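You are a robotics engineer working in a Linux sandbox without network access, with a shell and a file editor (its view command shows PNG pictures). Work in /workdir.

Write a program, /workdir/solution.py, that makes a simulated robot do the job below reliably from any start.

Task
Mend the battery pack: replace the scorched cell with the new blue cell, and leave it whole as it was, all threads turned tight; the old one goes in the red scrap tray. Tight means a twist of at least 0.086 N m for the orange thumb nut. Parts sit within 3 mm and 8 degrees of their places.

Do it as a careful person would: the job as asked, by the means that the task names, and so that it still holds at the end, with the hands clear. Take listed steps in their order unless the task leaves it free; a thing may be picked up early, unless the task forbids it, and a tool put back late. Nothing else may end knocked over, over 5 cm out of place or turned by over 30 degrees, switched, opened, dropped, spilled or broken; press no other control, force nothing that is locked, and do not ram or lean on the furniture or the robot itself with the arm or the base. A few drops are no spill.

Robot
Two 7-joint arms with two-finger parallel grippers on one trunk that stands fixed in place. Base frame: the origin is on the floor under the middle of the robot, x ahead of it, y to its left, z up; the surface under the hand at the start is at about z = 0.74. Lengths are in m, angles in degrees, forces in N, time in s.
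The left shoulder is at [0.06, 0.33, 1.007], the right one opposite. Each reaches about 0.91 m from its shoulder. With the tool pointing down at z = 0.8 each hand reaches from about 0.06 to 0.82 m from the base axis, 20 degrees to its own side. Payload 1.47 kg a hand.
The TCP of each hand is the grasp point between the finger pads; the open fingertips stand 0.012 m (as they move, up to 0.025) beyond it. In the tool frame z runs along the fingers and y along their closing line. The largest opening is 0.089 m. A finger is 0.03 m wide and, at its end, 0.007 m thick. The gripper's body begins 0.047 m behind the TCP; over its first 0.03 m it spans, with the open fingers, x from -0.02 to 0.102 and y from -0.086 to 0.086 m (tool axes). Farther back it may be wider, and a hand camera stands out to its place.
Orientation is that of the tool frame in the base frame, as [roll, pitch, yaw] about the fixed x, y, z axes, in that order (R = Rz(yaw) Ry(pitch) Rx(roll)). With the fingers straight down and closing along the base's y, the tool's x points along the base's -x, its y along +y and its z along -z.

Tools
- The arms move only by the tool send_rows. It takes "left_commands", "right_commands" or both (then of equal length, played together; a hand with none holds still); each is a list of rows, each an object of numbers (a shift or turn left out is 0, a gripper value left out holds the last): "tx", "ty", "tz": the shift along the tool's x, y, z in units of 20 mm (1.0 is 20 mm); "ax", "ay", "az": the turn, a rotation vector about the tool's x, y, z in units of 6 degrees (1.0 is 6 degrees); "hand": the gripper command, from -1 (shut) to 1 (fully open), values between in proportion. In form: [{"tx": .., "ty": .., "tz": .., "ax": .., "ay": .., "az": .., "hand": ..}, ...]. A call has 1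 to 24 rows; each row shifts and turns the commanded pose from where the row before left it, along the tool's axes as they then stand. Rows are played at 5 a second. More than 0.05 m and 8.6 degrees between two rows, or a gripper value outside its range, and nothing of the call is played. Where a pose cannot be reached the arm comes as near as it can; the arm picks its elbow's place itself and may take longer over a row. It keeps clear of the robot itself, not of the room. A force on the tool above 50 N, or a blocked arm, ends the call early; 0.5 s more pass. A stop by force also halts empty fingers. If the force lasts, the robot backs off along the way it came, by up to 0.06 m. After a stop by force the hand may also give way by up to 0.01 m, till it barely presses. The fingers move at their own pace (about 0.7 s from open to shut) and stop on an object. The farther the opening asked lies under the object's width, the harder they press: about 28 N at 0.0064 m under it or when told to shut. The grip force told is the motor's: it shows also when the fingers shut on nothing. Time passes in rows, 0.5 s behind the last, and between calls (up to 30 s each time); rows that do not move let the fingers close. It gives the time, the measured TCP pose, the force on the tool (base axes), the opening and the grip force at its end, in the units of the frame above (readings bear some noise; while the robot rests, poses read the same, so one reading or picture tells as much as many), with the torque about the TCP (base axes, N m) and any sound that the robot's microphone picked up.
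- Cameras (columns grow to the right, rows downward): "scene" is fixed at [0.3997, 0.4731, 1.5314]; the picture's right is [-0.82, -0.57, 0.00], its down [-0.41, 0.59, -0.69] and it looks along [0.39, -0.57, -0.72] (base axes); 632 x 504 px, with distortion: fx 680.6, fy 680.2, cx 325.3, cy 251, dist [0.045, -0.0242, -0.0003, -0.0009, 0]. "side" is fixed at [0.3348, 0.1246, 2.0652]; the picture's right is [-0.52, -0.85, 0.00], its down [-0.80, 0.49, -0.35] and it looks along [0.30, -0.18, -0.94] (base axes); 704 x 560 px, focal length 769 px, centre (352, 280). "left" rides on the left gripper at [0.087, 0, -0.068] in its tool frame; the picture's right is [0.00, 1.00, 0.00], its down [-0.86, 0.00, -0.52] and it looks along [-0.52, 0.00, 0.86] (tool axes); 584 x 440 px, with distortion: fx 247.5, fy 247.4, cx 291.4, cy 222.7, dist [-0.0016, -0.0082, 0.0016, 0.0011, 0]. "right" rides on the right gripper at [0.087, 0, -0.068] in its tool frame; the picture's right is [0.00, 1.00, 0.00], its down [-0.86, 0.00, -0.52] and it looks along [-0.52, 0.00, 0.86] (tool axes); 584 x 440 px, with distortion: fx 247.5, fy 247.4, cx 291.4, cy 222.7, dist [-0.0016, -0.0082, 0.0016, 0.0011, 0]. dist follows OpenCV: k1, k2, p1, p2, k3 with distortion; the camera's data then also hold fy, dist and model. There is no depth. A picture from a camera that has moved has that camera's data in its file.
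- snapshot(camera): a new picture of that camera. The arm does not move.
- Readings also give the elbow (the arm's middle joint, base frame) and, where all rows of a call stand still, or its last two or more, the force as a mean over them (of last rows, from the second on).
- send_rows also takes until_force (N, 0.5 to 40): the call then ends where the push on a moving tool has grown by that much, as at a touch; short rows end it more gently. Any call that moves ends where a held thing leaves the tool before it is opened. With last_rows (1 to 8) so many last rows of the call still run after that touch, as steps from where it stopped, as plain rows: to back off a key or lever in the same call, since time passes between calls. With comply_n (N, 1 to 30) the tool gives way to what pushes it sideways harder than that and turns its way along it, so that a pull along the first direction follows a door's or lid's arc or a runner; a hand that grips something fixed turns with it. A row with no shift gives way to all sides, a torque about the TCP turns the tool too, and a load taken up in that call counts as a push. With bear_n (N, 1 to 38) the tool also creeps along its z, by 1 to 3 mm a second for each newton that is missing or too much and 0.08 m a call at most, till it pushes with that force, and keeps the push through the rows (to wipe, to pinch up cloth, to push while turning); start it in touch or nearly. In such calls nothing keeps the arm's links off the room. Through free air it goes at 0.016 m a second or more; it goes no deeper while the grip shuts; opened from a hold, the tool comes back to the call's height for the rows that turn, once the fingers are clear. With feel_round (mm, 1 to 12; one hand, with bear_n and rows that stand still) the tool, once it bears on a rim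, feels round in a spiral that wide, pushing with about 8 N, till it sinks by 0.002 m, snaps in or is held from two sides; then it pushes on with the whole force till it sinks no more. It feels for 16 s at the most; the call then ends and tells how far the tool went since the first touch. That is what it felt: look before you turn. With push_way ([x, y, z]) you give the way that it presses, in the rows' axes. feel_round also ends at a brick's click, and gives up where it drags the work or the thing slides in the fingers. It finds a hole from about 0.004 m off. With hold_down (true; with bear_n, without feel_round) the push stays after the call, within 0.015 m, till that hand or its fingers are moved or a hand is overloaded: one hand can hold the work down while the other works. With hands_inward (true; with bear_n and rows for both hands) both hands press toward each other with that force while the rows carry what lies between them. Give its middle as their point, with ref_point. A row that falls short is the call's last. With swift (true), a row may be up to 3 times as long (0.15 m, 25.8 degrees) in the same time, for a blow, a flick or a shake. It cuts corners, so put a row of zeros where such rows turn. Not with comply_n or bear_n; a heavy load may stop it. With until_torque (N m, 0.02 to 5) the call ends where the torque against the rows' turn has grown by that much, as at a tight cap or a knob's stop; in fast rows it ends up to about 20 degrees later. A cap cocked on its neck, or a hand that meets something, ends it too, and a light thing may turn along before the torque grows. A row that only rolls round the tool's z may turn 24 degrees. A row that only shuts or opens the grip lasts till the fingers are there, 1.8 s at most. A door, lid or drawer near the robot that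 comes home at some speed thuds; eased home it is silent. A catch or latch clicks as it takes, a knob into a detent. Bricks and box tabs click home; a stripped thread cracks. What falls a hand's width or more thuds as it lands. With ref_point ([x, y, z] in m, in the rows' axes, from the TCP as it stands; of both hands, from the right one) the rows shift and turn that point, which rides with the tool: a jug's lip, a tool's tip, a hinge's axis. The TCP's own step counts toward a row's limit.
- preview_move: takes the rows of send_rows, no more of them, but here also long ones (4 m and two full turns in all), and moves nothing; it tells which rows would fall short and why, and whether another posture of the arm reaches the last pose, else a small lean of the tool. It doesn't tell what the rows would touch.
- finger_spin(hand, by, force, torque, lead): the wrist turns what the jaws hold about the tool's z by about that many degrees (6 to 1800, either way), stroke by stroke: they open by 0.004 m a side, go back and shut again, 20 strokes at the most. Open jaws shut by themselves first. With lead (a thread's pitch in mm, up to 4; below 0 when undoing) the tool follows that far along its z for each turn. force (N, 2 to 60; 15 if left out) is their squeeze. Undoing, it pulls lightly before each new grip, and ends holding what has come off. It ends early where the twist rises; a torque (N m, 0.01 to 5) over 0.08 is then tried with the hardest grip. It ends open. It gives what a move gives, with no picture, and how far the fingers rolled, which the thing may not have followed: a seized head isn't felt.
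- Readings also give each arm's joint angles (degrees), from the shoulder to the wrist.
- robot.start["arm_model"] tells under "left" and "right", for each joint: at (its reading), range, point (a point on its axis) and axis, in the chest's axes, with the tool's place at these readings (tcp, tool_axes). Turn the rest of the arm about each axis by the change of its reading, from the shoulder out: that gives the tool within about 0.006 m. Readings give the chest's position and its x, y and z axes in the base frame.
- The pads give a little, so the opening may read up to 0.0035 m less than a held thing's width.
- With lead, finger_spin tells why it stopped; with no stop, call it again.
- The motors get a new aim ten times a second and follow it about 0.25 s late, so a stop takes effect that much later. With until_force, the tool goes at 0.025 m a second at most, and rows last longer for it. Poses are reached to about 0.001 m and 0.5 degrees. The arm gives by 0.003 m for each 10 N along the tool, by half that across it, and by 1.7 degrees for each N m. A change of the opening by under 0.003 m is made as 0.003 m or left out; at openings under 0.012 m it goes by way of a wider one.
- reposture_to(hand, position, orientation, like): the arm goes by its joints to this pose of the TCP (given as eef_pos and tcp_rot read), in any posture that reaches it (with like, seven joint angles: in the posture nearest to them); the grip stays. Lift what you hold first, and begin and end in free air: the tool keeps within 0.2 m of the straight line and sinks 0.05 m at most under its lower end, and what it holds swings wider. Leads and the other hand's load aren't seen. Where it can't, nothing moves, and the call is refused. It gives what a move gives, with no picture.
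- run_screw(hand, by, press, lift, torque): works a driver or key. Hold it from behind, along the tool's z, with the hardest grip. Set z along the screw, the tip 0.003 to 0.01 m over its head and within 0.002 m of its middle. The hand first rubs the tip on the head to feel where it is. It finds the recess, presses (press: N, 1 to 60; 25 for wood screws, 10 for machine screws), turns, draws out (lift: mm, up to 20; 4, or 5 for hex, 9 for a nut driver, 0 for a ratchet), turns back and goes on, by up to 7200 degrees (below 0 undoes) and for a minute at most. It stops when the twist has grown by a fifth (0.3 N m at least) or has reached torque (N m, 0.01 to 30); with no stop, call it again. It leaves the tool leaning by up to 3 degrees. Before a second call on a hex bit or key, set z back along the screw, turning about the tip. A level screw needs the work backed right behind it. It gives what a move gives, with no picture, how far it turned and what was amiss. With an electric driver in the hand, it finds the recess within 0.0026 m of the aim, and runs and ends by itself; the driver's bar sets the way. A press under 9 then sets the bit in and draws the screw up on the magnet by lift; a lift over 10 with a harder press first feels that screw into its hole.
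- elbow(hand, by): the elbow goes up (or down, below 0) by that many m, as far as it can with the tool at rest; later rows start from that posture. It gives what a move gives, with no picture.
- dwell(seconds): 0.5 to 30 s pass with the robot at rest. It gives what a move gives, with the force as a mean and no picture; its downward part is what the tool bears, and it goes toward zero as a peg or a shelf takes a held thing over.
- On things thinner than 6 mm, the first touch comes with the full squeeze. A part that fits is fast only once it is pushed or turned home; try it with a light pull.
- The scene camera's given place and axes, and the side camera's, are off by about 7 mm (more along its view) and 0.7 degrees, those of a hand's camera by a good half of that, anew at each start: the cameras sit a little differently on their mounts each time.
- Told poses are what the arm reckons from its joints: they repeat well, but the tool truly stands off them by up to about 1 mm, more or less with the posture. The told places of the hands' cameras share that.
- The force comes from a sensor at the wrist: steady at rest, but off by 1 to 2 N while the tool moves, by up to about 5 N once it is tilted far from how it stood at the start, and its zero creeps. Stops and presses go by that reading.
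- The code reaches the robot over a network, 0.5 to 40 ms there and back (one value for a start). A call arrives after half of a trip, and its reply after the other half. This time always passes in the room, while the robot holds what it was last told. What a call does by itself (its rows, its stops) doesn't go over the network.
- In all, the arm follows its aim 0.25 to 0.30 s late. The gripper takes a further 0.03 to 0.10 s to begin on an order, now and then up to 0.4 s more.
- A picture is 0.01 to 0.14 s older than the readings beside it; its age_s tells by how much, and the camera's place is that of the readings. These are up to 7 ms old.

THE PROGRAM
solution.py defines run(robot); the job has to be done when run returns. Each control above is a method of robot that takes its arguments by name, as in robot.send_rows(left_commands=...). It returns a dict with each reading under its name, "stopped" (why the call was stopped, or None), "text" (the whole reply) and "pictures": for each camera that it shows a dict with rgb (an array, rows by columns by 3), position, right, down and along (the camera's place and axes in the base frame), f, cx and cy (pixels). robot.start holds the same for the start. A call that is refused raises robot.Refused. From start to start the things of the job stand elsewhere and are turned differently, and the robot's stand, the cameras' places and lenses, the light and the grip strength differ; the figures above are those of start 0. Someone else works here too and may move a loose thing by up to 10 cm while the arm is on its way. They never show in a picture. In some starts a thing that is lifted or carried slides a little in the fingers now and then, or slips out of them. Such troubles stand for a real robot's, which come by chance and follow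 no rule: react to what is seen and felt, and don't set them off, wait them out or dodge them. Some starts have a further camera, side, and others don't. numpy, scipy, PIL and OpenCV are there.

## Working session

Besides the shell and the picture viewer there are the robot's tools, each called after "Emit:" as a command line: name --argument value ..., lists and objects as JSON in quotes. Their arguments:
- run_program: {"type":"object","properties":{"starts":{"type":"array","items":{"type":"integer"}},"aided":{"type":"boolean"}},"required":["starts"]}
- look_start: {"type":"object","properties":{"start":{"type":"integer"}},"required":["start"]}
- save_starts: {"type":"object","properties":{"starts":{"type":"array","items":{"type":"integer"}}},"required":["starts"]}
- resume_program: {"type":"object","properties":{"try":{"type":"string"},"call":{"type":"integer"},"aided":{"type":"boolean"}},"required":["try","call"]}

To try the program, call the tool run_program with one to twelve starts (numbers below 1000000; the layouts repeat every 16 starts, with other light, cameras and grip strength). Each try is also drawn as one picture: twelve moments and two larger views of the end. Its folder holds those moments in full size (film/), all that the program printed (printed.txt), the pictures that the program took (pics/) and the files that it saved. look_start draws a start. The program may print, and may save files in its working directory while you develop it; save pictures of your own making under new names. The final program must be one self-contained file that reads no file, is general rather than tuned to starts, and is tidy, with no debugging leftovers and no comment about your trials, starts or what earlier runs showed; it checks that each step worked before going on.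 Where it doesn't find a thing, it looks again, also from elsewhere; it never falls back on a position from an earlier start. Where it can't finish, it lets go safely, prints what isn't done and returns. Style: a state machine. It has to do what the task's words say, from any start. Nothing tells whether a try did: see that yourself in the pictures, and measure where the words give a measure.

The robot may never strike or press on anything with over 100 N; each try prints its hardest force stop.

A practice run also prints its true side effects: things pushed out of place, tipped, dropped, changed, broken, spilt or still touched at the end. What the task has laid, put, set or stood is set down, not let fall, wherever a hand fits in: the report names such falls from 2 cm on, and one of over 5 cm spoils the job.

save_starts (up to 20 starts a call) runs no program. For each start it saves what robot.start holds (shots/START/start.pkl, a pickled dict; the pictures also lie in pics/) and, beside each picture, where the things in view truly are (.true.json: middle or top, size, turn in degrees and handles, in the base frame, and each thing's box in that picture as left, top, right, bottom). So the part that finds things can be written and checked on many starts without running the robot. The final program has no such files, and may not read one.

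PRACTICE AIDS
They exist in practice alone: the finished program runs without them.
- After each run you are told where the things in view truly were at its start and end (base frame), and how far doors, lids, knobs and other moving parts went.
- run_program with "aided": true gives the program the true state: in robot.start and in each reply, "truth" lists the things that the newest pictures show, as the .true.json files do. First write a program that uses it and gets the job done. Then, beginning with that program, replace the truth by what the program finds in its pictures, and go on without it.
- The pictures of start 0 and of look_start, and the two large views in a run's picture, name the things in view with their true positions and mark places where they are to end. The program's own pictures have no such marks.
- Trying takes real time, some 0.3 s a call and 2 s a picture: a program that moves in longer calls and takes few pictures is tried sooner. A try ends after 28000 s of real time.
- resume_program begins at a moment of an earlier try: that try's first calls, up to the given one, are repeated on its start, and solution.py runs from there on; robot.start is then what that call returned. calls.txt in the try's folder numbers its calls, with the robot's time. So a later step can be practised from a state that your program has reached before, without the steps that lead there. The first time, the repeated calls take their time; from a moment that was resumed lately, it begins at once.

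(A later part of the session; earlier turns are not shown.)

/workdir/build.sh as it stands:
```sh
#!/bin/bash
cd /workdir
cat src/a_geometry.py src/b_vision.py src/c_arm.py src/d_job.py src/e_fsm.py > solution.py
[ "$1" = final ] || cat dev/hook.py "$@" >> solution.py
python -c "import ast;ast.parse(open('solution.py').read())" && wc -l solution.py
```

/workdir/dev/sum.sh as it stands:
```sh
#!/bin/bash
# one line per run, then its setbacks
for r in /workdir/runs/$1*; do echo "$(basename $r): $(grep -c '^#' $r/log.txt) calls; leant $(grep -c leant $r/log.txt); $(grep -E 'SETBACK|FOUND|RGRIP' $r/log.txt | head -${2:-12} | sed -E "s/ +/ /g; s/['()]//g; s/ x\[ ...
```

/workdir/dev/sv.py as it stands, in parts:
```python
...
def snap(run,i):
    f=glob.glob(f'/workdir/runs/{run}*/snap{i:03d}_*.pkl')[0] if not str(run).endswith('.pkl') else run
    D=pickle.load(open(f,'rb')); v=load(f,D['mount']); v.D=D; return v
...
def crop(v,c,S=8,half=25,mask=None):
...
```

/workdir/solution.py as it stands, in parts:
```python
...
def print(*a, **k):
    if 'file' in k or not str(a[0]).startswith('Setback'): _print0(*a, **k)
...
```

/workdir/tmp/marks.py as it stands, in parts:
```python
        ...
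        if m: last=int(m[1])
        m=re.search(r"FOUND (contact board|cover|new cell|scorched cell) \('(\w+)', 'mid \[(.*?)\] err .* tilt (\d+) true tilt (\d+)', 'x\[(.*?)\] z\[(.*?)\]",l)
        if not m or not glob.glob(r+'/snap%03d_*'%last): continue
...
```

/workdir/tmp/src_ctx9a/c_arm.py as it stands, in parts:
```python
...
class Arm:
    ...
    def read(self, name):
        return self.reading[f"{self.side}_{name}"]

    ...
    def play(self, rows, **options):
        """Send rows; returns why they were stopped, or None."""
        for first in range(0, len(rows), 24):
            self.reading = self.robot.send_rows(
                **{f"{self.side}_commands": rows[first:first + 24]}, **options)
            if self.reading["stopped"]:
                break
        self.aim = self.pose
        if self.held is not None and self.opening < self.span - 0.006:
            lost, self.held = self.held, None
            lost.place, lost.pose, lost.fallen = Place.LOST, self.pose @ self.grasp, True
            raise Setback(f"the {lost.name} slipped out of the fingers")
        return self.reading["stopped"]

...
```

Emit:
run_program --starts '[140,141,142,143,144,145,146,147]' --aided true

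```text
start 140: the program ran to its end; ended at 1392 s after 899 calls; force stops 0; side effects: none; picture: runs/051_start140/film.png
truly, at the start (base frame, m): cell holder middle [0.576, -0.088, 0.795], turned -93.0 degrees; blue cell middle [0.501, 0.074, 0.776], turned -37.0 degrees; pack cover middle [0.576, -0.088, 0.796], turned -93.0 degrees; orange thumb nut middle [0.579, -0.021, 0.846], turned -93.0 degrees; orange thumb nut middle [0.573, -0.155, 0.846], turned -93.0 degrees; red scrap tray top [0.649, -0.269, 0.744], turned -93.0 degrees; pack parts tray middle [0.602, 0.146, 0.748], turned -89.0 degrees; red scrap tray middle [0.649, -0.269, 0.752], turned -93.0 degrees
truly, at the end (base frame, m): cell holder middle [0.574, -0.088, 0.795], turned -94.0 degrees; blue cell middle [0.578, -0.042, 0.788], turned -94.0 degrees; blue cell middle [0.576, -0.065, 0.788], turned -94.0 degrees; blue cell middle [0.573, -0.11, 0.788], turned 100.0 degrees; contact board middle [0.574, -0.087, 0.826], turned -94.0 degrees; pack cover middle [0.574, -0.087, 0.796], turned -94.0 degrees; orange thumb nut middle [0.579, -0.021, 0.846], turned -94.0 degrees; orange thumb nut middle [0.569, -0.154, 0.846], turned -2.0 degrees; scorched cell middle [0.649, -0.268, 0.776], turned -163.0 degrees; red scrap tray top [0.649, -0.269, 0.744], turned -93.0 degrees; yellow plug middle [0.426, 0.584, 0.746], turned -90.0 degrees; yellow patch lead middle [0.32, 0.608, 0.742]; yellow plug middle [0.426, 0.632, 0.746], turned -90.0 degrees
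A thumb nut is tight, at 0.12 N m.
A thumb nut is tight, at 0.12 N m.
The pack is mended and the scorched cell is in the scrap tray.
calls [899, 155]

start 141: the program ran to its end; ended at 1629 s after 1021 calls; force stops 0; side effects: none; picture: runs/051_start141/film.png
truly, at the start (base frame, m): cell holder middle [0.543, 0.06, 0.795], turned -116.0 degrees; blue cell middle [0.499, 0.369, 0.776], turned 131.0 degrees; pack cover middle [0.543, 0.06, 0.796], turned -116.0 degrees; orange thumb nut middle [0.572, 0.12, 0.846], turned -116.0 degrees; orange thumb nut middle [0.514, 0.0, 0.846], turned -116.0 degrees; red scrap tray top [0.631, -0.138, 0.744], turned -73.0 degrees; pack parts tray middle [0.604, 0.324, 0.748], turned -86.0 degrees
truly, at the end (base frame, m): cell holder middle [0.541, 0.061, 0.795], turned -115.0 degrees; blue cell middle [0.531, 0.04, 0.788], turned -44.0 degrees; pack cover middle [0.542, 0.061, 0.796], turned -115.0 degrees; orange thumb nut middle [0.57, 0.122, 0.846], turned -60.0 degrees; orange thumb nut middle [0.513, 0.001, 0.846], turned -70.0 degrees; scorched cell middle [0.631, -0.138, 0.776], turned 154.0 degrees; red scrap tray top [0.632, -0.138, 0.744], turned -73.0 degrees; orange workshop t-shirt middle [0.609, -0.438, 0.776], its own corners (two of the hem, then the upper outer ends) [[0.614, -0.358, 0.742], [0.632, -0.434, 0.741], [0.511, -0.455, 0.741], [0.682, -0.378, 0.743]], the middle of its top edge [0.557, -0.529, 0.742], 17% lying open; pack parts tray middle [0.604, 0.324, 0.748], turned -86.0 degrees
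A thumb nut is tight, at 0.13 N m.
A thumb nut is tight, at 0.12 N m.
The pack is mended and the scorched cell is in the scrap tray.
calls [1021, 181]

start 142: the program ran to its end; ended at 1346 s after 848 calls; force stops 0; side effects: bp dead was dropped, not set down; picture: runs/051_start142/film.png
truly, at the start (base frame, m): cell holder middle [0.612, -0.008, 0.795], turned -57.0 degrees; blue cell middle [0.633, 0.187, 0.776], turned 177.0 degrees; pack cover middle [0.612, -0.008, 0.796], turned -57.0 degrees; orange thumb nut middle [0.575, 0.048, 0.846], turned -57.0 degrees; orange thumb nut middle [0.649, -0.064, 0.846], turned -57.0 degrees; red scrap tray top [0.649, -0.192, 0.744], turned -98.0 degrees; pack parts tray middle [0.648, 0.277, 0.748], turned -84.0 degrees; red scrap tray middle [0.649, -0.192, 0.752], turned -98.0 degrees
truly, at the end (base frame, m): cell holder middle [0.61, -0.009, 0.795], turned -57.0 degrees; blue cell middle [0.622, -0.028, 0.788], turned -115.0 degrees; pack cover middle [0.61, -0.008, 0.796], turned -57.0 degrees; orange thumb nut middle [0.573, 0.047, 0.846], turned -150.0 degrees; orange thumb nut middle [0.646, -0.065, 0.846], turned 165.0 degrees; scorched cell middle [0.649, -0.192, 0.776], turned -72.0 degrees; red scrap tray top [0.649, -0.193, 0.744], turned -98.0 degrees
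A thumb nut is tight, at 0.11 N m.
A thumb nut is tight, at 0.12 N m.
The pack is mended and the scorched cell is in the scrap tray.
calls [848, 147]

start 143: the program ran to its end; ended at 1409 s after 743 calls; force stops 0; side effects: bp dead was dropped, not set down; picture: runs/051_start143/film.png
truly, at the start (base frame, m): cell holder middle [0.573, -0.066, 0.795], turned -75.0 degrees; blue cell middle [0.669, 0.06, 0.776], turned -38.0 degrees; pack cover middle [0.573, -0.066, 0.796], turned -75.0 degrees; orange thumb nut middle [0.555, -0.001, 0.846], turned -75.0 degrees; orange thumb nut middle [0.591, -0.13, 0.846], turned -75.0 degrees; red scrap tray top [0.711, -0.279, 0.744], turned 58.0 degrees; pack parts tray middle [0.704, 0.16, 0.748], turned -90.0 degrees
truly, at the end (base frame, m): cell holder middle [0.574, -0.065, 0.795], turned -75.0 degrees; blue cell middle [0.562, -0.021, 0.788], turned -75.0 degrees; blue cell middle [0.568, -0.043, 0.788], turned -75.0 degrees; blue cell middle [0.574, -0.065, 0.788], turned -75.0 degrees; blue cell middle [0.401, 0.129, 0.772], turned -114.0 degrees; blue cell middle [0.585, -0.11, 0.788], turned -75.0 degrees; contact board middle [0.415, 0.048, 0.745], turned -150.0 degrees; pack cover middle [0.416, -0.144, 0.78], turned 90.0 degrees; orange thumb nut middle [0.432, -0.304, 0.75], turned 93.0 degrees; orange thumb nut middle [0.461, -0.289, 0.75], turned 164.0 degrees; scorched cell middle [0.831, -0.043, 0.749], turned 13.0 degrees; red scrap tray top [0.711, -0.279, 0.744], turned 58.0 degrees; yellow patch lead middle [0.42, 0.608, 0.742]
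Not done: putting the scorched cell in the scrap tray; fitting the new cell; refitting the contact board; refitting the cover; putting the thumb nuts back on; tightening the thumb nuts; checking the mended pack.
calls [743, 221]

start 144: the program ran to its end; ended at 1531 s after 923 calls; force stops 0; side effects: none; picture: runs/051_start144/film.png
truly, at the start (base frame, m): cell holder middle [0.644, -0.048, 0.795], turned -123.0 degrees; blue cell middle [0.71, 0.163, 0.776], turned 50.0 degrees; pack cover middle [0.644, -0.048, 0.796], turned -123.0 degrees; orange thumb nut middle [0.681, 0.008, 0.846], turned -123.0 degrees; orange thumb nut middle [0.607, -0.104, 0.846], turned -123.0 degrees; red scrap tray top [0.804, -0.228, 0.744], turned -97.0 degrees; pack parts tray middle [0.746, 0.219, 0.748], turned -85.0 degrees
truly, at the end (base frame, m): cell holder middle [0.638, -0.042, 0.795], turned -130.0 degrees; blue cell middle [0.624, -0.06, 0.788], turned 62.0 degrees; pack cover middle [0.639, -0.042, 0.796], turned -129.0 degrees; orange thumb nut middle [0.681, 0.009, 0.846], turned -121.0 degrees; orange thumb nut middle [0.596, -0.094, 0.846], turned 81.0 degrees; scorched cell middle [0.786, -0.225, 0.776], turned 116.0 degrees; red scrap tray top [0.804, -0.228, 0.744], turned -97.0 degrees
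A thumb nut is tight, at 0.11 N m.
A thumb nut is tight, at 0.11 N m.
The pack is mended and the scorched cell is in the scrap tray.
calls [923, 154]

start 145: the program ran to its end; ended at 2274 s after 1009 calls; force stops 0; side effects: none; picture: runs/051_start145/film.png
truly, at the start (base frame, m): cell holder middle [0.535, -0.096, 0.795], turned -56.0 degrees; blue cell middle [0.641, 0.099, 0.776], turned -23.0 degrees; pack cover middle [0.535, -0.096, 0.796], turned -56.0 degrees; orange thumb nut middle [0.497, -0.041, 0.846], turned -56.0 degrees; orange thumb nut middle [0.572, -0.151, 0.846], turned -56.0 degrees; red scrap tray top [0.662, -0.282, 0.744], turned -122.0 degrees; pack parts tray middle [0.657, 0.184, 0.748], turned -91.0 degrees; red scrap tray middle [0.662, -0.282, 0.752], turned -122.0 degrees
truly, at the end (base frame, m): cell holder middle [0.534, -0.095, 0.795], turned -55.0 degrees; blue cell middle [0.641, 0.099, 0.776], turned -23.0 degrees; pack cover middle [0.534, -0.095, 0.796], turned -55.0 degrees; orange thumb nut middle [0.4, 0.144, 0.75], turned 34.0 degrees; orange thumb nut middle [0.543, -0.16, 0.766], turned 121.0 degrees; red scrap tray top [0.662, -0.282, 0.744], turned -122.0 degrees
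Not done: taking the thumb nuts off; lifting the cover off; lifting the contact board off; finding the scorched cell; putting the scorched cell in the scrap tray; fitting the new cell; refitting the contact board; refitting the cover; putting the thumb nuts back on; tightening the thumb nuts; checking the mended pack.
calls [1009, 344]

start 146: the program ran to its end; ended at 1295 s after 842 calls; force stops 0; side effects: none; picture: runs/051_start146/film.png
truly, at the start (base frame, m): cell holder middle [0.604, 0.016, 0.795], turned -107.0 degrees; blue cell middle [0.721, 0.227, 0.776], turned -110.0 degrees; pack cover middle [0.604, 0.016, 0.796], turned -107.0 degrees; orange thumb nut middle [0.623, 0.08, 0.846], turned -107.0 degrees; orange thumb nut middle [0.584, -0.048, 0.846], turned -107.0 degrees; red scrap tray top [0.719, -0.171, 0.744], turned -54.0 degrees; red scrap tray middle [0.719, -0.171, 0.752], turned -54.0 degrees
truly, at the end (base frame, m): cell holder middle [0.604, 0.016, 0.795], turned -108.0 degrees; blue cell middle [0.597, -0.006, 0.788], turned 170.0 degrees; pack cover middle [0.605, 0.016, 0.796], turned -108.0 degrees; orange thumb nut middle [0.625, 0.079, 0.846], turned 64.0 degrees; orange thumb nut middle [0.583, -0.048, 0.846], turned -153.0 degrees; scorched cell middle [0.72, -0.171, 0.776], turned -92.0 degrees; red scrap tray top [0.719, -0.171, 0.744], turned -54.0 degrees
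A thumb nut is tight, at 0.12 N m.
A thumb nut is tight, at 0.11 N m.
The pack is mended and the scorched cell is in the scrap tray.
calls [842, 137]

start 147: the program ran to its end; ended at 1603 s after 986 calls; force stops 0; side effects: none; picture: runs/051_start147/film.png
truly, at the start (base frame, m): cell holder middle [0.617, -0.107, 0.795], turned -85.0 degrees; blue cell middle [0.567, 0.094, 0.776], turned -36.0 degrees; pack cover middle [0.617, -0.107, 0.796], turned -85.0 degrees; orange thumb nut middle [0.611, -0.04, 0.846], turned -85.0 degrees; orange thumb nut middle [0.623, -0.173, 0.846], turned -85.0 degrees; red scrap tray top [0.629, -0.283, 0.744], turned -101.0 degrees; pack parts tray middle [0.602, 0.152, 0.748], turned -94.0 degrees
truly, at the end (base frame, m): cell holder middle [0.615, -0.108, 0.795], turned -92.0 degrees; blue cell middle [0.614, -0.131, 0.788], turned -9.0 degrees; pack cover middle [0.615, -0.108, 0.796], turned -91.0 degrees; orange thumb nut middle [0.617, -0.041, 0.846], turned 144.0 degrees; orange thumb nut middle [0.613, -0.175, 0.846], turned -126.0 degrees; scorched cell middle [0.628, -0.288, 0.776], turned -178.0 degrees; red scrap tray top [0.629, -0.29, 0.744], turned -98.0 degrees; yellow plug middle [0.426, 0.584, 0.746], turned -90.0 degrees; red scrap tray middle [0.629, -0.29, 0.752], turned -98.0 degrees; yellow plug middle [0.426, 0.632, 0.746], turned -90.0 degrees
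A thumb nut is tight, at 0.12 N m.
A thumb nut is tight, at 0.13 N m.
The pack is mended and the scorched cell is in the scrap tray.
calls [986, 182]
```

```bash
cd /workdir && dev/sum.sh 051 26 | sed -E 's/err \[[^]]*\]//g; s/ heading -?[0-9]+//g; s/slipped out of the fingers/SLIP/g; s/FOUND //g; s/true tilt/tt/g; s/contact //g; s/thumb //g; s/scorched/old/g' | cut -c1-800; grep -E 'cand|FOUND' runs/051_start145/log.txt | head -8 | cut -c1-150
```

```text
051_start140: 899 calls; leant 0; !! the nut SLIP; nut ASKEW,  tilt 90 tt 90,; RGRIP nut right p 15; nut ASKEW,  tilt 90 tt 90,; RGRIP nut right p 60;!! the nut SLIP; nut TABLE,  tilt 1 tt 0,;!! the cover SLIP; cover PACK,  tilt 0 tt 0,;!! the old cell SLIP; old cell ASKEW,  tilt 90 tt 90,; RGRIP old cell right p 45; old cell ASKEW,  tilt 90 tt 90,; RGRIP old cell left p -30;
051_start141: 1021 calls; leant 0; !! the nut SLIP; nut ASKEW,  tilt 90 tt 90,; RGRIP nut left p 60;!! the nut SLIP; nut ASKEW,  tilt 90 tt 90,; RGRIP nut left p 60;!! the cover SLIP; cover ASKEW,  tilt 7 tt 7,; RGRIP cover left p 0;!! the old cell SLIP; old cell ASKEW,  tilt 90 tt 90,; RGRIP old cell right p 0;!! the old cell SLIP; old cell ASKEW,  tilt 90 tt 90,; RGRIP old cell right p -30;!! the old cell SLIP; old cell ASKEW,  tilt 90 tt 90,; RGRIP old cell right p -30;!! the old cell SLIP; old cell ASKEW,  tilt 90 tt 90,; RGRIP old cell right p 0; old cell ASKEW,  tilt 90 tt 90,; RGRIP old cell right p -30;
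051_start142: 848 calls; leant 0; !! the nut SLIP; nut TABLE,  tilt 2 tt 0,;!! the nut SLIP; nut TABLE,  tilt 2 tt 0,;!! the cover SLIP; cover ASKEW,  tilt 5 tt 6,; RGRIP cover right p 0;!! the board SLIP; board TABLE,  tilt 0 tt 0,;!! the old cell SLIP; old cell ASKEW,  tilt 90 tt 90,; RGRIP old cell right p 15;!! the right hand didnt get where it was sent; RGRIP old cell left p 0; old cell ASKEW,  tilt 90 tt 90,; RGRIP old cell left p -30;!! the old cell has moved; old cell ASKEW,  tilt 90 tt 90,; RGRIP old cell left p -30;
051_start143: 743 calls; leant 0; !! the nut SLIP; nut ASKEW,  tilt 90 tt 90,; RGRIP nut right p 60; nut ASKEW,  tilt 90 tt 90,; RGRIP nut left p 60;!! the left hand didnt get where it was sent; RGRIP nut left p 60;!! the left hand didnt get where it was sent; RGRIP nut right p 0; nut ASKEW,  tilt 90 tt 90,; RGRIP nut right p 60;!! the nut SLIP; nut TABLE,  tilt 2 tt 0,;!! the cover SLIP; cover ASKEW,  tilt 5 tt 5,; RGRIP cover right p 0;!! the old cell SLIP; old cell ASKEW,  tilt 90 tt 90,;!! the old cell lay where no hand could get at it; old cell ASKEW,  tilt 90 tt 90,;!! the old cell lay where no hand could get at it; old cell ASKEW,  tilt 90 tt 90,;!! the old cell lay where no hand could get at it; old cell ASKEW,  tilt 90 tt 90,;!! the old cell lay where no hand could get at it; old 
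051_start144: 923 calls; leant 0; !! the nut SLIP; nut TABLE,  tilt 10 tt 0,;!! the nut SLIP; nut ASKEW,  tilt 180 tt 180,; RGRIP nut left p 60; nut ASKEW,  tilt 90 tt 90,; RGRIP nut left p 60;!! the cover SLIP; cover ASKEW,  tilt 5 tt 6,; RGRIP cover right p 0;!! the old cell SLIP; old cell ASKEW,  tilt 90 tt 90,; RGRIP old cell right p -15;!! the right hand didnt get where it was sent; RGRIP old cell right p 15; old cell ASKEW,  tilt 90 tt 90,; RGRIP old cell right p -30;!! the nut cant be gripped in the usual way where it stands; RGRIP nut right p -15;!! the right hand didnt get where it was sent; RGRIP nut right p 45;
051_start145: 1009 calls; leant 0; !! the nut SLIP; nut ASKEW,  tilt 180 tt 180,; RGRIP nut right p 0; nut ASKEW,  tilt 180 tt 180,; RGRIP nut right p 60; nut ASKEW,  tilt 90 tt 90,; RGRIP nut left p 60;!! the nut SLIP; nut None; nut None;!! the nut cant be found; nut None; nut None; nut None;!! the nut cant be found; nut None; nut None; nut None;!! the nut cant be found; nut None; nut None; nut None;!! the nut cant be found; nut None; nut None; nut None;
051_start146: 842 calls; leant 0; !! the nut SLIP; nut TABLE,  tilt 2 tt 0,;!! the nut SLIP; nut ASKEW,  tilt 90 tt 90,; RGRIP nut left p 60;!! the cover SLIP; cover ASKEW,  tilt 5 tt 5,; RGRIP cover left p 0;!! the old cell SLIP; old cell ASKEW,  tilt 113 tt 67,; RGRIP old cell right p -15; old cell ASKEW,  tilt 90 tt 90,; RGRIP old cell right p -30;
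051_start147: 986 calls; leant 0; !! the nut SLIP; nut ASKEW,  tilt 1 tt 0,; RGRIP nut left p 0;!! the nut SLIP; nut TABLE,  tilt 0 tt 0,;!! the cover SLIP; cover ASKEW,  tilt 3 tt 4,; RGRIP cover right p 0;!! the old cell SLIP; old cell ASKEW,  tilt 90 tt 90,;!! the old cell lay where no hand could get at it; old cell ASKEW,  tilt 90 tt 90,; RGRIP old cell right p -30;!! the nut cant be gripped in the usual way where it stands; RGRIP nut left p 45;!! the nut has moved; nut ASKEW,  tilt 90 tt 90,;!! the nut lay where no hand could get at it; nut ASKEW,  tilt 170 tt 90,; RGRIP nut left p 60; nut ASKEW,  tilt 90 tt 90,; RGRIP nut left p 0; nut ASKEW,  tilt 90 tt 90,; RGRIP nut left p 60;
   cand thumb nut mid [ 628. -227.  755.] err [ 1.5  -0.58  4.6 ] tilt 159 true tilt 180
   cand thumb nut mid [ 629. -227.  754.] err [ 2.1  -0.85  4.32] tilt 153 true tilt 180
   FOUND thumb nut ('ASKEW', 'mid [ 628. -226.  749.] err [ 1.33  0.38 -0.53] tilt 180 true tilt 180', 'x[-0.97  0.23 -0.  ] z[ 0. -0. -1.]')
   cand thumb nut mid [ 400. -337.  751.] err [-0.16 -0.43  1.34] tilt 175 true tilt 180
   FOUND thumb nut ('ASKEW', 'mid [ 400. -337.  749.] err [ 0.29 -0.21 -0.53] tilt 180 true tilt 180', 'x[ 1.   -0.08 -0.  ] z[-0. -0. -1.]')
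   cand thumb nut mid [376. -74. 750.] err [0.07 0.41 0.78] tilt 120 true tilt 90
   FOUND thumb nut ('ASKEW', 'mid [376. -74. 749.] err [ 0.15 -0.43 -0.05] tilt 90 true tilt 90', 'x[ 0.96  0.16 -0.24] z[-0.17  0.99  0.  ]')
   cand thumb nut mid [ 678. -479.  759.] err [ 135.33 -318.54   -6.78] tilt 83 true tilt 180
```

```bash
cd /workdir && grep -n 'SETBACK' runs/051_start145/log.txt | head -3; n=$(grep -n 'SETBACK' runs/051_start145/log.txt | sed -n 2p | cut -d: -f1); tail -n +$n runs/051_start145/log.txt | grep -E 'SNAP|cand|FOUND' | head -30 | cut -c1-120 | awk '/SNAP/{printf "%s ", $3; next} {print}'; echo; n=$(grep -n 'scrap_cell/set_down' runs/051_start142/log.txt | head -1 | cut -d: -f1); tail -n +$((n-3)) runs/051_start142/log.txt | grep -v '^ *f sup' | head -14 | cut -c1-220; grep -E 'sound|thud' runs/051_start142/log.txt | cut -c1-60,170-330
```

```text
139:!!!! SETBACK the thumb nut slipped out of the fingers
431:!!!! SETBACK the thumb nut slipped out of the fingers
504:!!!! SETBACK the thumb nut can't be found
56 57 58 59 60 61 62 63 64 65 66 67    cand thumb nut mid [ 678. -479.  759.] err [ 135.33 -318.54   -6.78] tilt 83 true tilt 180
   cand thumb nut mid [ 830. -140.  767.] err [287.16  19.71   0.86] tilt 88 true tilt 180
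68 69 70 71    FOUND thumb nut None
72 73 74 75    FOUND thumb nut None
76 77 78 79    cand thumb nut mid [ 555. -155.  762.] err [12.14  4.54 -3.86] tilt 50 true tilt 180
80 
#465 SNAP 102 scrap_cell/close_in/look
   HELD scorched cell true-believed (tool axes) [-0.88 -0.5   1.2 ] tilt 180 yaw 0.0
   fit scrap tray 2 sup 0.72 vis 0.91 [ 648.2 -191.4  740.2] yaw -97.8 TRUE-ERR [-0.76  1.6   0.19] yaw 0.2 tilt 0
#466 t802 r scrap_cell/set_down/travel/rise_to/move n4 [0.6482, -0.1908, 0.9362] [-179.6, 0.3, 150.0] err [-0.1   0.1  -0.24] F[0.4, 0.1, -0.4] Mz0.0 w0.0185 g27.8   q=-13,32,35,84,-19,70,-124 ey=-0.34
#467 t803 r scrap_cell/set_down/travel/move n2 [0.6482, -0.191, 0.936] [-179.6, 0.3, 150.0] err [ 0.1   0.29 -0.44] F[0.4, 0.0, -0.3] Mz0.0 w0.0185 g27.9   q=-13,32,35,84,-19,69,-124 ey=-0.34
#468 t804 r scrap_cell/set_down/travel/move n5 [0.6477, -0.1913, 0.8363] [-179.9, 0.0, 150.0] err [-0.4  -0.01 -0.29] F[0.1, 0.0, -0.4] Mz-0.01 w0.0185 g27.8   q=-12,38,32,91,-23,57,-122 ey=-0.35
#469 SNAP 103 scrap_cell/set_down/look
   HELD scorched cell true-believed (tool axes) [-0.49 -0.51  1.4 ] tilt 180 yaw 0.0
   grasp scorched cell change [-0.06  0.06  0.12] [-0.06 -0.07 -0.  ] now [-0.11  0.32 62.52] TRUE-ERR [-0.14  0.7   1.28] yaw 0.0 tilt 180
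#470 t805 r scrap_cell/set_down/move n3 [0.648, -0.191, 0.8202] [-179.9, -0.1, 150.0] err [-0.12  0.29 -0.51] F[0.4, 0.5, -0.2] Mz0.0 w0.0185 g27.8   q=-12,39,32,92,-24,55,-121 ey=-0.35
#471 t808 r scrap_cell/set_down/lower/feel n19 [0.6486, -0.1912, 0.8076] [-179.9, 0.0, 150.0] err [ 0.48  0.09 12.89] F[0.2, 0.1, 0.2] Mz0.0 w0.0185 g27.8 {'until_force': 3.0} stopped in row 12 (right hand): the force on
#472 t810 r scrap_cell/set_down/let_go/fingers n1 [0.6486, -0.1912, 0.8076] [-179.9, 0.0, 150.0]  F[0.0, 0.2, 0.1] Mz0.0 w0.04 g0.1   q=-11,40,31,92,-25,54,-121 ey=-0.35
#473 t811 r scrap_cell/set_down/let_go/move n5 [0.648, -0.1912, 0.8494] [-179.9, 0.0, 150.0] err [-0.64 -0.06  0.26] F[0.2, 0.2, 0.0] Mz0.0 w0.04 g0.2   q=-12,37,33,91,-22,58,-122 ey=-0.35
#474 SNAP 104 scrap_cell/set_down/look
#115 t186 l undo_nut/park/travel n2 [0.5196, 0.1353, 0.9034]
#208 t345 r undo_nut/park/travel n2 [0.5768, -0.1315, 0.9024
#295 t492 r lift_board/park/travel/move n14 [0.4335, -0.274, in row 14 (right hand): the held thing left the tool; the comm q=0,-12,7,141,2,51,-148 ey=-0.32
#331 t551 r scrap_cell/close_in/travel n2 [0.6475, -0.1865, 0.34
```

```bash
cd /workdir && cat > tmp/bm.py <<'E'
import sys; sys.argv=['x']
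exec(open('/workdir/dev/ft.py').read().split("if __name__=='__main__':\n    n=")[0])
V=[snap('051_start145',i) for i in (56,57,58,59,80,81,82,83)]
ims=[crop(v,(0.543,-0.16,0.766),S=4,half=36) for v in V]
cv2.imwrite('/workdir/tmp/bm.png',np.vstack([np.hstack(ims[:4]),np.hstack(ims[4:])]))
E
python tmp/bm.py
```

```text
(no output)
```

View /workdir/tmp/bm.png

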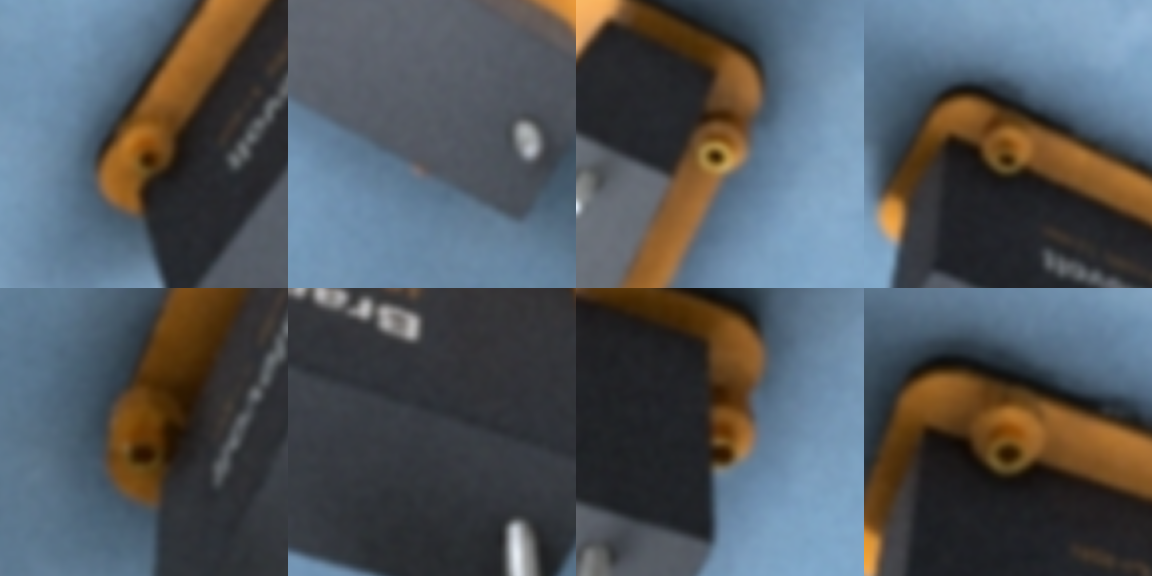

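```bash
cd /workdir && ./build.sh final && awk 'length($0)>100' solution.py; python - <<'E'
import ast,re,collections
src=open('solution.py').read(); tree=ast.parse(src)
words=collections.Counter(re.findall(r'[A-Za-z_]\w*',src))
defs=set()
for n in ast.walk(tree):
    if isinstance(n,(ast.FunctionDef,ast.ClassDef)): defs.add(n.name)
    if isinstance(n,ast.Name) and isinstance(n.ctx,ast.Store): defs.add(n.id)
    if isinstance(n,ast.Attribute) and isinstance(n.ctx,ast.Store): defs.add(n.attr)
    if isinstance(n,ast.alias): defs.add((n.asname or n.name).split('.')[0])
print('single use:',sorted(d for d in defs if words[d]==1))
for f in ast.walk(tree):
    if isinstance(f,ast.FunctionDef):
        st={n.id for n in ast.walk(f) if isinstance(n,ast.Name) and isinstance(n.ctx,ast.Store)}|{a.arg for a in f.args.args}
        ld={n.id for n in ast.walk(f) if isinstance(n,ast.Name) and isinstance(n.ctx,ast.Load)}
        u=st-ld-{'_','self'}
        if u: print(f.name,u)
import builtins
names={n.id for n in ast.walk(tree) if isinstance(n,ast.Name) and isinstance(n.ctx,ast.Load)}
args={a.arg for n in ast.walk(tree) if isinstance(n,ast.arguments) for a in n.args+n.kwonlyargs+([n.vararg] if n.vararg else [])+([n.kwarg] if n.kwarg else [])}
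print('undefined:',names-defs-args-set(dir(builtins)))
E
grep -nE 'open\(|pickle|truth|import os|TODO|start [0-9]' solution.py; cp -r src tmp/src_ctx9b
```

```text
2112 solution.py
single use: ['__post_init__', 'empty_hand', 'find_part', 'fit_board', 'fit_cell', 'fit_cover', 'fit_nut', 'inspect_cells', 'lift_board', 'lift_cover', 'right_part', 'survey', 'tighten_nut', 'undo_nut']
undefined: {'setback'}
```

Emit:
run_program --starts '[160,161,162,163,164,165,166,167,168,169,170,171]'

```text
start 160: the program ran to its end; ended at 944 s after 658 calls; force stops 0; side effects: none; picture: runs/052_start160/film.png
truly, at the start (base frame, m): cell holder middle [0.644, -0.048, 0.795], turned -123.0 degrees; blue cell middle [0.71, 0.163, 0.776], turned 50.0 degrees; pack cover middle [0.644, -0.048, 0.796], turned -123.0 degrees; orange thumb nut middle [0.681, 0.008, 0.846], turned -123.0 degrees; orange thumb nut middle [0.607, -0.104, 0.846], turned -123.0 degrees; red scrap tray top [0.804, -0.228, 0.744], turned -97.0 degrees
truly, at the end (base frame, m): cell holder middle [0.645, -0.044, 0.795], turned -132.0 degrees; blue cell middle [0.63, -0.061, 0.788], turned 22.0 degrees; pack cover middle [0.645, -0.044, 0.796], turned -131.0 degrees; orange thumb nut middle [0.69, 0.006, 0.846], turned 170.0 degrees; orange thumb nut middle [0.601, -0.094, 0.846], turned 92.0 degrees; scorched cell middle [0.805, -0.228, 0.776], turned -150.0 degrees; red scrap tray top [0.804, -0.228, 0.744], turned -97.0 degrees
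A thumb nut is tight, at 0.10 N m.
A thumb nut is tight, at 0.10 N m.
The pack is mended and the scorched cell is in the scrap tray.

start 161: the program ran to its end; ended at 929 s after 644 calls; force stops 0; side effects: none; picture: runs/052_start161/film.png
truly, at the start (base frame, m): cell holder middle [0.535, -0.096, 0.795], turned -56.0 degrees; blue cell middle [0.641, 0.099, 0.776], turned -23.0 degrees; pack cover middle [0.535, -0.096, 0.796], turned -56.0 degrees; orange thumb nut middle [0.497, -0.041, 0.846], turned -56.0 degrees; orange thumb nut middle [0.572, -0.151, 0.846], turned -56.0 degrees; red scrap tray top [0.662, -0.282, 0.744], turned -122.0 degrees; pack parts tray middle [0.657, 0.184, 0.748], turned -91.0 degrees
truly, at the end (base frame, m): cell holder middle [0.535, -0.098, 0.795], turned -56.0 degrees; blue cell middle [0.535, -0.098, 0.788], turned -56.0 degrees; blue cell middle [0.549, -0.117, 0.788], turned 33.0 degrees; blue cell middle [0.561, -0.136, 0.788], turned -56.0 degrees; contact board middle [0.536, -0.098, 0.826], turned -56.0 degrees; pack cover middle [0.535, -0.097, 0.796], turned -56.0 degrees; orange thumb nut middle [0.498, -0.043, 0.846], turned 157.0 degrees; orange thumb nut middle [0.573, -0.154, 0.846], turned 150.0 degrees; scorched cell middle [0.662, -0.281, 0.776], turned -30.0 degrees; red scrap tray top [0.662, -0.282, 0.744], turned -122.0 degrees
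A thumb nut is tight, at 0.13 N m.
A thumb nut is tight, at 0.12 N m.
The pack is mended and the scorched cell is in the scrap tray.

start 162: the program ran to its end; ended at 974 s after 653 calls; force stops 0; side effects: none; picture: runs/052_start162/film.png
truly, at the start (base frame, m): cell holder middle [0.604, 0.016, 0.795], turned -107.0 degrees; blue cell middle [0.721, 0.227, 0.776], turned -110.0 degrees; pack cover middle [0.604, 0.016, 0.796], turned -107.0 degrees; orange thumb nut middle [0.623, 0.08, 0.846], turned -107.0 degrees; orange thumb nut middle [0.584, -0.048, 0.846], turned -107.0 degrees; red scrap tray top [0.719, -0.171, 0.744], turned -54.0 degrees
truly, at the end (base frame, m): cell holder middle [0.604, 0.016, 0.795], turned -108.0 degrees; blue cell middle [0.597, -0.006, 0.788], turned 171.0 degrees; pack cover middle [0.605, 0.015, 0.796], turned -107.0 degrees; orange thumb nut middle [0.625, 0.08, 0.846], turned -173.0 degrees; orange thumb nut middle [0.584, -0.048, 0.846], turned 103.0 degrees; scorched cell middle [0.72, -0.17, 0.776], turned -90.0 degrees; red scrap tray top [0.719, -0.171, 0.744], turned -54.0 degrees
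A thumb nut is tight, at 0.15 N m.
A thumb nut is tight, at 0.13 N m.
The pack is mended and the scorched cell is in the scrap tray.

start 163: the program ran to its end; ended at 950 s after 651 calls; force stops 0; side effects: none; picture: runs/052_start163/film.png
truly, at the start (base frame, m): cell holder middle [0.617, -0.107, 0.795], turned -85.0 degrees; blue cell middle [0.567, 0.094, 0.776], turned -36.0 degrees; pack cover middle [0.617, -0.107, 0.796], turned -85.0 degrees; orange thumb nut middle [0.611, -0.04, 0.846], turned -85.0 degrees; orange thumb nut middle [0.623, -0.173, 0.846], turned -85.0 degrees; red scrap tray top [0.629, -0.283, 0.744], turned -101.0 degrees; pack parts tray middle [0.602, 0.152, 0.748], turned -94.0 degrees
truly, at the end (base frame, m): cell holder middle [0.613, -0.106, 0.795], turned -88.0 degrees; blue cell middle [0.613, -0.129, 0.788], turned -19.0 degrees; pack cover middle [0.613, -0.106, 0.796], turned -88.0 degrees; orange thumb nut middle [0.61, -0.039, 0.846], turned 122.0 degrees; orange thumb nut middle [0.615, -0.173, 0.846], turned 133.0 degrees; scorched cell middle [0.628, -0.281, 0.776], turned -30.0 degrees; red scrap tray top [0.629, -0.283, 0.744], turned -101.0 degrees; red scrap tray middle [0.629, -0.283, 0.752], turned -101.0 degrees
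A thumb nut is tight, at 0.16 N m.
A thumb nut is tight, at 0.11 N m.
The pack is mended and the scorched cell is in the scrap tray.

start 164: the program ran to its end; ended at 1008 s after 701 calls; force stops 0; side effects: none; picture: runs/052_start164/film.png
truly, at the start (base frame, m): cell holder middle [0.631, 0.134, 0.795], turned -102.0 degrees; blue cell middle [0.484, 0.253, 0.772], turned -30.0 degrees; pack cover middle [0.631, 0.134, 0.796], turned -102.0 degrees; orange thumb nut middle [0.646, 0.2, 0.846], turned -102.0 degrees; orange thumb nut middle [0.617, 0.069, 0.846], turned -102.0 degrees; red scrap tray top [0.615, -0.041, 0.744], turned -86.0 degrees; red scrap tray middle [0.615, -0.041, 0.752], turned -86.0 degrees; pack parts tray middle [0.598, 0.363, 0.748], turned -102.0 degrees
truly, at the end (base frame, m): cell holder middle [0.628, 0.135, 0.795], turned -105.0 degrees; blue cell middle [0.623, 0.113, 0.788], turned 159.0 degrees; pack cover middle [0.629, 0.136, 0.796], turned -105.0 degrees; orange thumb nut middle [0.645, 0.2, 0.846], turned -122.0 degrees; orange thumb nut middle [0.611, 0.071, 0.846], turned 59.0 degrees; scorched cell middle [0.615, -0.041, 0.776], turned -150.0 degrees; red scrap tray top [0.615, -0.041, 0.744], turned -86.0 degrees; orange workshop t-shirt middle [0.609, -0.388, 0.776], its own corners (two of the hem, then the upper outer ends) [[0.614, -0.308, 0.742], [0.632, -0.384, 0.741], [0.511, -0.405, 0.741], [0.682, -0.328, 0.743]], the middle of its top edge [0.557, -0.479, 0.742], 17% lying open; pack parts tray middle [0.598, 0.363, 0.748], turned -102.0 degrees
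Setback while refitting the contact board: the contact board can't be gripped in the usual way where it stands.
A thumb nut is tight, at 0.13 N m.
A thumb nut is tight, at 0.13 N m.
The pack is mended and the scorched cell is in the scrap tray.

start 165: the program ran to its end; ended at 962 s after 654 calls; force stops 0; side effects: none; picture: runs/052_start165/film.png
truly, at the start (base frame, m): cell holder middle [0.655, 0.03, 0.795], turned -76.0 degrees; blue cell middle [0.659, 0.298, 0.776], turned 66.0 degrees; pack cover middle [0.655, 0.03, 0.796], turned -76.0 degrees; orange thumb nut middle [0.638, 0.095, 0.846], turned -76.0 degrees; orange thumb nut middle [0.671, -0.035, 0.846], turned -76.0 degrees; red scrap tray top [0.699, -0.167, 0.744], turned -95.0 degrees
truly, at the end (base frame, m): cell holder middle [0.655, 0.029, 0.795], turned -77.0 degrees; blue cell middle [0.66, 0.006, 0.788], turned 114.0 degrees; pack cover middle [0.656, 0.03, 0.796], turned -77.0 degrees; orange thumb nut middle [0.64, 0.094, 0.846], turned -146.0 degrees; orange thumb nut middle [0.67, -0.036, 0.846], turned 154.0 degrees; scorched cell middle [0.698, -0.166, 0.776], turned -30.0 degrees; red scrap tray top [0.699, -0.167, 0.744], turned -95.0 degrees
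A thumb nut is tight, at 0.12 N m.
A thumb nut is tight, at 0.11 N m.
The pack is mended and the scorched cell is in the scrap tray.

start 166: the program ran to its end; ended at 1006 s after 670 calls; force stops 0; side effects: none; picture: runs/052_start166/film.png
truly, at the start (base frame, m): cell holder middle [0.571, -0.032, 0.795], turned -128.0 degrees; blue cell middle [0.675, 0.17, 0.776], turned 161.0 degrees; pack cover middle [0.571, -0.032, 0.796], turned -128.0 degrees; orange thumb nut middle [0.612, 0.021, 0.846], turned -128.0 degrees; orange thumb nut middle [0.529, -0.084, 0.846], turned -128.0 degrees; red scrap tray top [0.677, -0.229, 0.744], turned -111.0 degrees
truly, at the end (base frame, m): cell holder middle [0.571, -0.032, 0.795], turned -129.0 degrees; blue cell middle [0.556, -0.05, 0.788], turned -17.0 degrees; pack cover middle [0.57, -0.032, 0.796], turned -129.0 degrees; orange thumb nut middle [0.613, 0.02, 0.846], turned 158.0 degrees; orange thumb nut middle [0.529, -0.084, 0.846], turned 96.0 degrees; scorched cell middle [0.676, -0.228, 0.776], turned -31.0 degrees; red scrap tray top [0.677, -0.229, 0.744], turned -111.0 degrees
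A thumb nut is tight, at 0.13 N m.
A thumb nut is tight, at 0.15 N m.
The pack is mended and the scorched cell is in the scrap tray.

start 167: the program ran to its end; ended at 951 s after 655 calls; force stops 0; side effects: none; picture: runs/052_start167/film.png
truly, at the start (base frame, m): cell holder middle [0.516, -0.059, 0.795], turned -91.0 degrees; blue cell middle [0.568, 0.15, 0.776], turned 28.0 degrees; pack cover middle [0.516, -0.059, 0.796], turned -91.0 degrees; orange thumb nut middle [0.517, 0.008, 0.846], turned -91.0 degrees; orange thumb nut middle [0.515, -0.126, 0.846], turned -91.0 degrees; red scrap tray top [0.62, -0.245, 0.744], turned -113.0 degrees; red scrap tray middle [0.62, -0.245, 0.752], turned -113.0 degrees; pack parts tray middle [0.609, 0.222, 0.748], turned -90.0 degrees
truly, at the end (base frame, m): cell holder middle [0.517, -0.058, 0.795], turned -92.0 degrees; blue cell middle [0.516, -0.081, 0.788], turned -124.0 degrees; pack cover middle [0.518, -0.059, 0.796], turned -92.0 degrees; orange thumb nut middle [0.52, 0.009, 0.846], turned -162.0 degrees; orange thumb nut middle [0.515, -0.125, 0.846], turned 148.0 degrees; scorched cell middle [0.62, -0.244, 0.776], turned -30.0 degrees; red scrap tray top [0.62, -0.245, 0.744], turned -113.0 degrees; pack parts tray middle [0.609, 0.222, 0.748], turned -90.0 degrees; red scrap tray middle [0.62, -0.245, 0.752], turned -113.0 degrees; orange workshop t-shirt middle [0.609, -0.538, 0.776], its own corners (two of the hem, then the upper outer ends) [[0.614, -0.458, 0.742], [0.632, -0.534, 0.741], [0.511, -0.555, 0.741], [0.682, -0.478, 0.743]], the middle of its top edge [0.557, -0.629, 0.742], 17% lying open; yellow plug middle [0.426, 0.634, 0.746], turned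 -90.0 degrees
A thumb nut is tight, at 0.11 N m.
A thumb nut is tight, at 0.11 N m.
The pack is mended and the scorched cell is in the scrap tray.

start 168: the program ran to its end; ended at 1205 s after 811 calls; force stops 0; side effects: none; picture: runs/052_start168/film.png
truly, at the start (base frame, m): cell holder middle [0.577, 0.087, 0.795], turned -99.0 degrees; blue cell middle [0.574, 0.304, 0.776], turned -140.0 degrees; pack cover middle [0.577, 0.087, 0.796], turned -99.0 degrees; orange thumb nut middle [0.587, 0.154, 0.846], turned -99.0 degrees; orange thumb nut middle [0.567, 0.021, 0.846], turned -99.0 degrees; red scrap tray top [0.603, -0.098, 0.744], turned 139.0 degrees; red scrap tray middle [0.603, -0.098, 0.752], turned 139.0 degrees; pack parts tray middle [0.606, 0.319, 0.748], turned -93.0 degrees; orange workshop t-shirt middle [0.609, -0.438, 0.776], its own corners (two of the hem, then the upper outer ends) [[0.614, -0.358, 0.742], [0.632, -0.434, 0.741], [0.511, -0.455, 0.741], [0.682, -0.378, 0.743]], the middle of its top edge [0.557, -0.529, 0.742], 17% lying open
truly, at the end (base frame, m): cell holder middle [0.576, 0.09, 0.795], turned -100.0 degrees; blue cell middle [0.573, 0.066, 0.788], turned 60.0 degrees; pack cover middle [0.576, 0.089, 0.796], turned -100.0 degrees; orange thumb nut middle [0.588, 0.156, 0.846], turned -172.0 degrees; orange thumb nut middle [0.565, 0.024, 0.846], turned -74.0 degrees; scorched cell middle [0.602, -0.097, 0.776], turned -30.0 degrees; red scrap tray top [0.603, -0.098, 0.744], turned 139.0 degrees; orange workshop t-shirt middle [0.609, -0.438, 0.776], its own corners (two of the hem, then the upper outer ends) [[0.614, -0.358, 0.742], [0.632, -0.434, 0.741], [0.511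, -0.455, 0.741], [0.682, -0.378, 0.743]], the middle of its top edge [0.557, -0.529, 0.742], 17% lying open; pack parts tray middle [0.606, 0.319, 0.748], turned -93.0 degrees
Setback while putting the thumb nuts back on: the thumb nut isn't standing where it was.
A thumb nut is tight, at 0.13 N m.
A thumb nut is tight, at 0.11 N m.
The pack is mended and the scorched cell is in the scrap tray.

start 169: the program ran to its end; ended at 925 s after 640 calls; force stops 0; side effects: none; picture: runs/052_start169/film.png
truly, at the start (base frame, m): cell holder middle [0.581, -0.068, 0.795], turned -100.0 degrees; blue cell middle [0.622, 0.064, 0.776], turned -71.0 degrees; pack cover middle [0.581, -0.068, 0.796], turned -100.0 degrees; orange thumb nut middle [0.592, -0.002, 0.846], turned -100.0 degrees; orange thumb nut middle [0.569, -0.134, 0.846], turned -100.0 degrees; red scrap tray top [0.694, -0.251, 0.744], turned -85.0 degrees; pack parts tray middle [0.654, 0.16, 0.748], turned -90.0 degrees
truly, at the end (base frame, m): cell holder middle [0.58, -0.069, 0.795], turned -102.0 degrees; blue cell middle [0.575, -0.092, 0.788], turned -27.0 degrees; pack cover middle [0.581, -0.069, 0.796], turned -102.0 degrees; orange thumb nut middle [0.594, -0.004, 0.846], turned 140.0 degrees; orange thumb nut middle [0.566, -0.135, 0.846], turned 124.0 degrees; scorched cell middle [0.694, -0.25, 0.776], turned -29.0 degrees; red scrap tray top [0.694, -0.251, 0.744], turned -85.0 degrees; yellow patch lead middle [0.37, 0.608, 0.742]; yellow plug middle [0.477, 0.584, 0.746], turned -90.0 degrees
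A thumb nut is tight, at 0.11 N m.
A thumb nut is tight, at 0.12 N m.
The pack is mended and the scorched cell is in the scrap tray.

start 170: the program ran to its end; ended at 935 s after 667 calls; force stops 0; side effects: none; picture: runs/052_start170/film.png
truly, at the start (base frame, m): cell holder middle [0.514, -0.122, 0.795], turned -94.0 degrees; blue cell middle [0.627, 0.068, 0.776], turned 31.0 degrees; pack cover middle [0.514, -0.122, 0.796], turned -94.0 degrees; orange thumb nut middle [0.518, -0.055, 0.846], turned -94.0 degrees; orange thumb nut middle [0.51, -0.189, 0.846], turned -94.0 degrees; red scrap tray top [0.644, -0.296, 0.744], turned -71.0 degrees; pack parts tray middle [0.604, 0.167, 0.748], turned -90.0 degrees; red scrap tray middle [0.644, -0.296, 0.752], turned -71.0 degrees; orange workshop t-shirt middle [0.609, -0.588, 0.776], its own corners (two of the hem, then the upper outer ends) [[0.614, -0.508, 0.742], [0.632, -0.584, 0.741], [0.511, -0.605, 0.741], [0.682, -0.528, 0.743]], the middle of its top edge [0.557, -0.679, 0.742], 17% lying open
truly, at the end (base frame, m): cell holder middle [0.513, -0.124, 0.795], turned -98.0 degrees; blue cell middle [0.513, -0.125, 0.788], turned -99.0 degrees; blue cell middle [0.51, -0.147, 0.788], turned 56.0 degrees; blue cell middle [0.507, -0.17, 0.788], turned -98.0 degrees; contact board middle [0.514, -0.124, 0.826], turned -98.0 degrees; pack cover middle [0.514, -0.124, 0.796], turned -98.0 degrees; orange thumb nut middle [0.523, -0.058, 0.846], turned 117.0 degrees; orange thumb nut middle [0.503, -0.191, 0.846], turned 99.0 degrees; scorched cell middle [0.644, -0.296, 0.776], turned -18.0 degrees; red scrap tray top [0.644, -0.296, 0.744], turned -71.0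 degrees; red scrap tray middle [0.644, -0.296, 0.752], turned -71.0 degrees; pack parts tray middle [0.604, 0.167, 0.748], turned -90.0 degrees
A thumb nut is tight, at 0.12 N m.
A thumb nut is tight, at 0.13 N m.
The pack is mended and the scorched cell is in the scrap tray.

start 171: the program ran to its end; ended at 999 s after 670 calls; force stops 0; side effects: none; picture: runs/052_start171/film.png
truly, at the start (base frame, m): cell holder middle [0.642, 0.032, 0.795], turned -82.0 degrees; blue cell middle [0.678, 0.343, 0.776], turned -102.0 degrees; pack cover middle [0.642, 0.032, 0.796], turned -82.0 degrees; orange thumb nut middle [0.632, 0.098, 0.846], turned -82.0 degrees; orange thumb nut middle [0.652, -0.034, 0.846], turned -82.0 degrees; red scrap tray top [0.736, -0.142, 0.744], turned -97.0 degrees
truly, at the end (base frame, m): cell holder middle [0.645, 0.031, 0.795], turned -84.0 degrees; blue cell middle [0.647, 0.008, 0.788], turned -91.0 degrees; pack cover middle [0.646, 0.031, 0.796], turned -84.0 degrees; orange thumb nut middle [0.638, 0.098, 0.846], turned -179.0 degrees; orange thumb nut middle [0.651, -0.035, 0.846], turned 140.0 degrees; scorched cell middle [0.719, -0.139, 0.776], turned -129.0 degrees; red scrap tray top [0.736, -0.142, 0.744], turned -97.0 degrees
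A thumb nut is tight, at 0.13 N m.
A thumb nut is tight, at 0.12 N m.
The pack is mended and the scorched cell is in the scrap tray.
```

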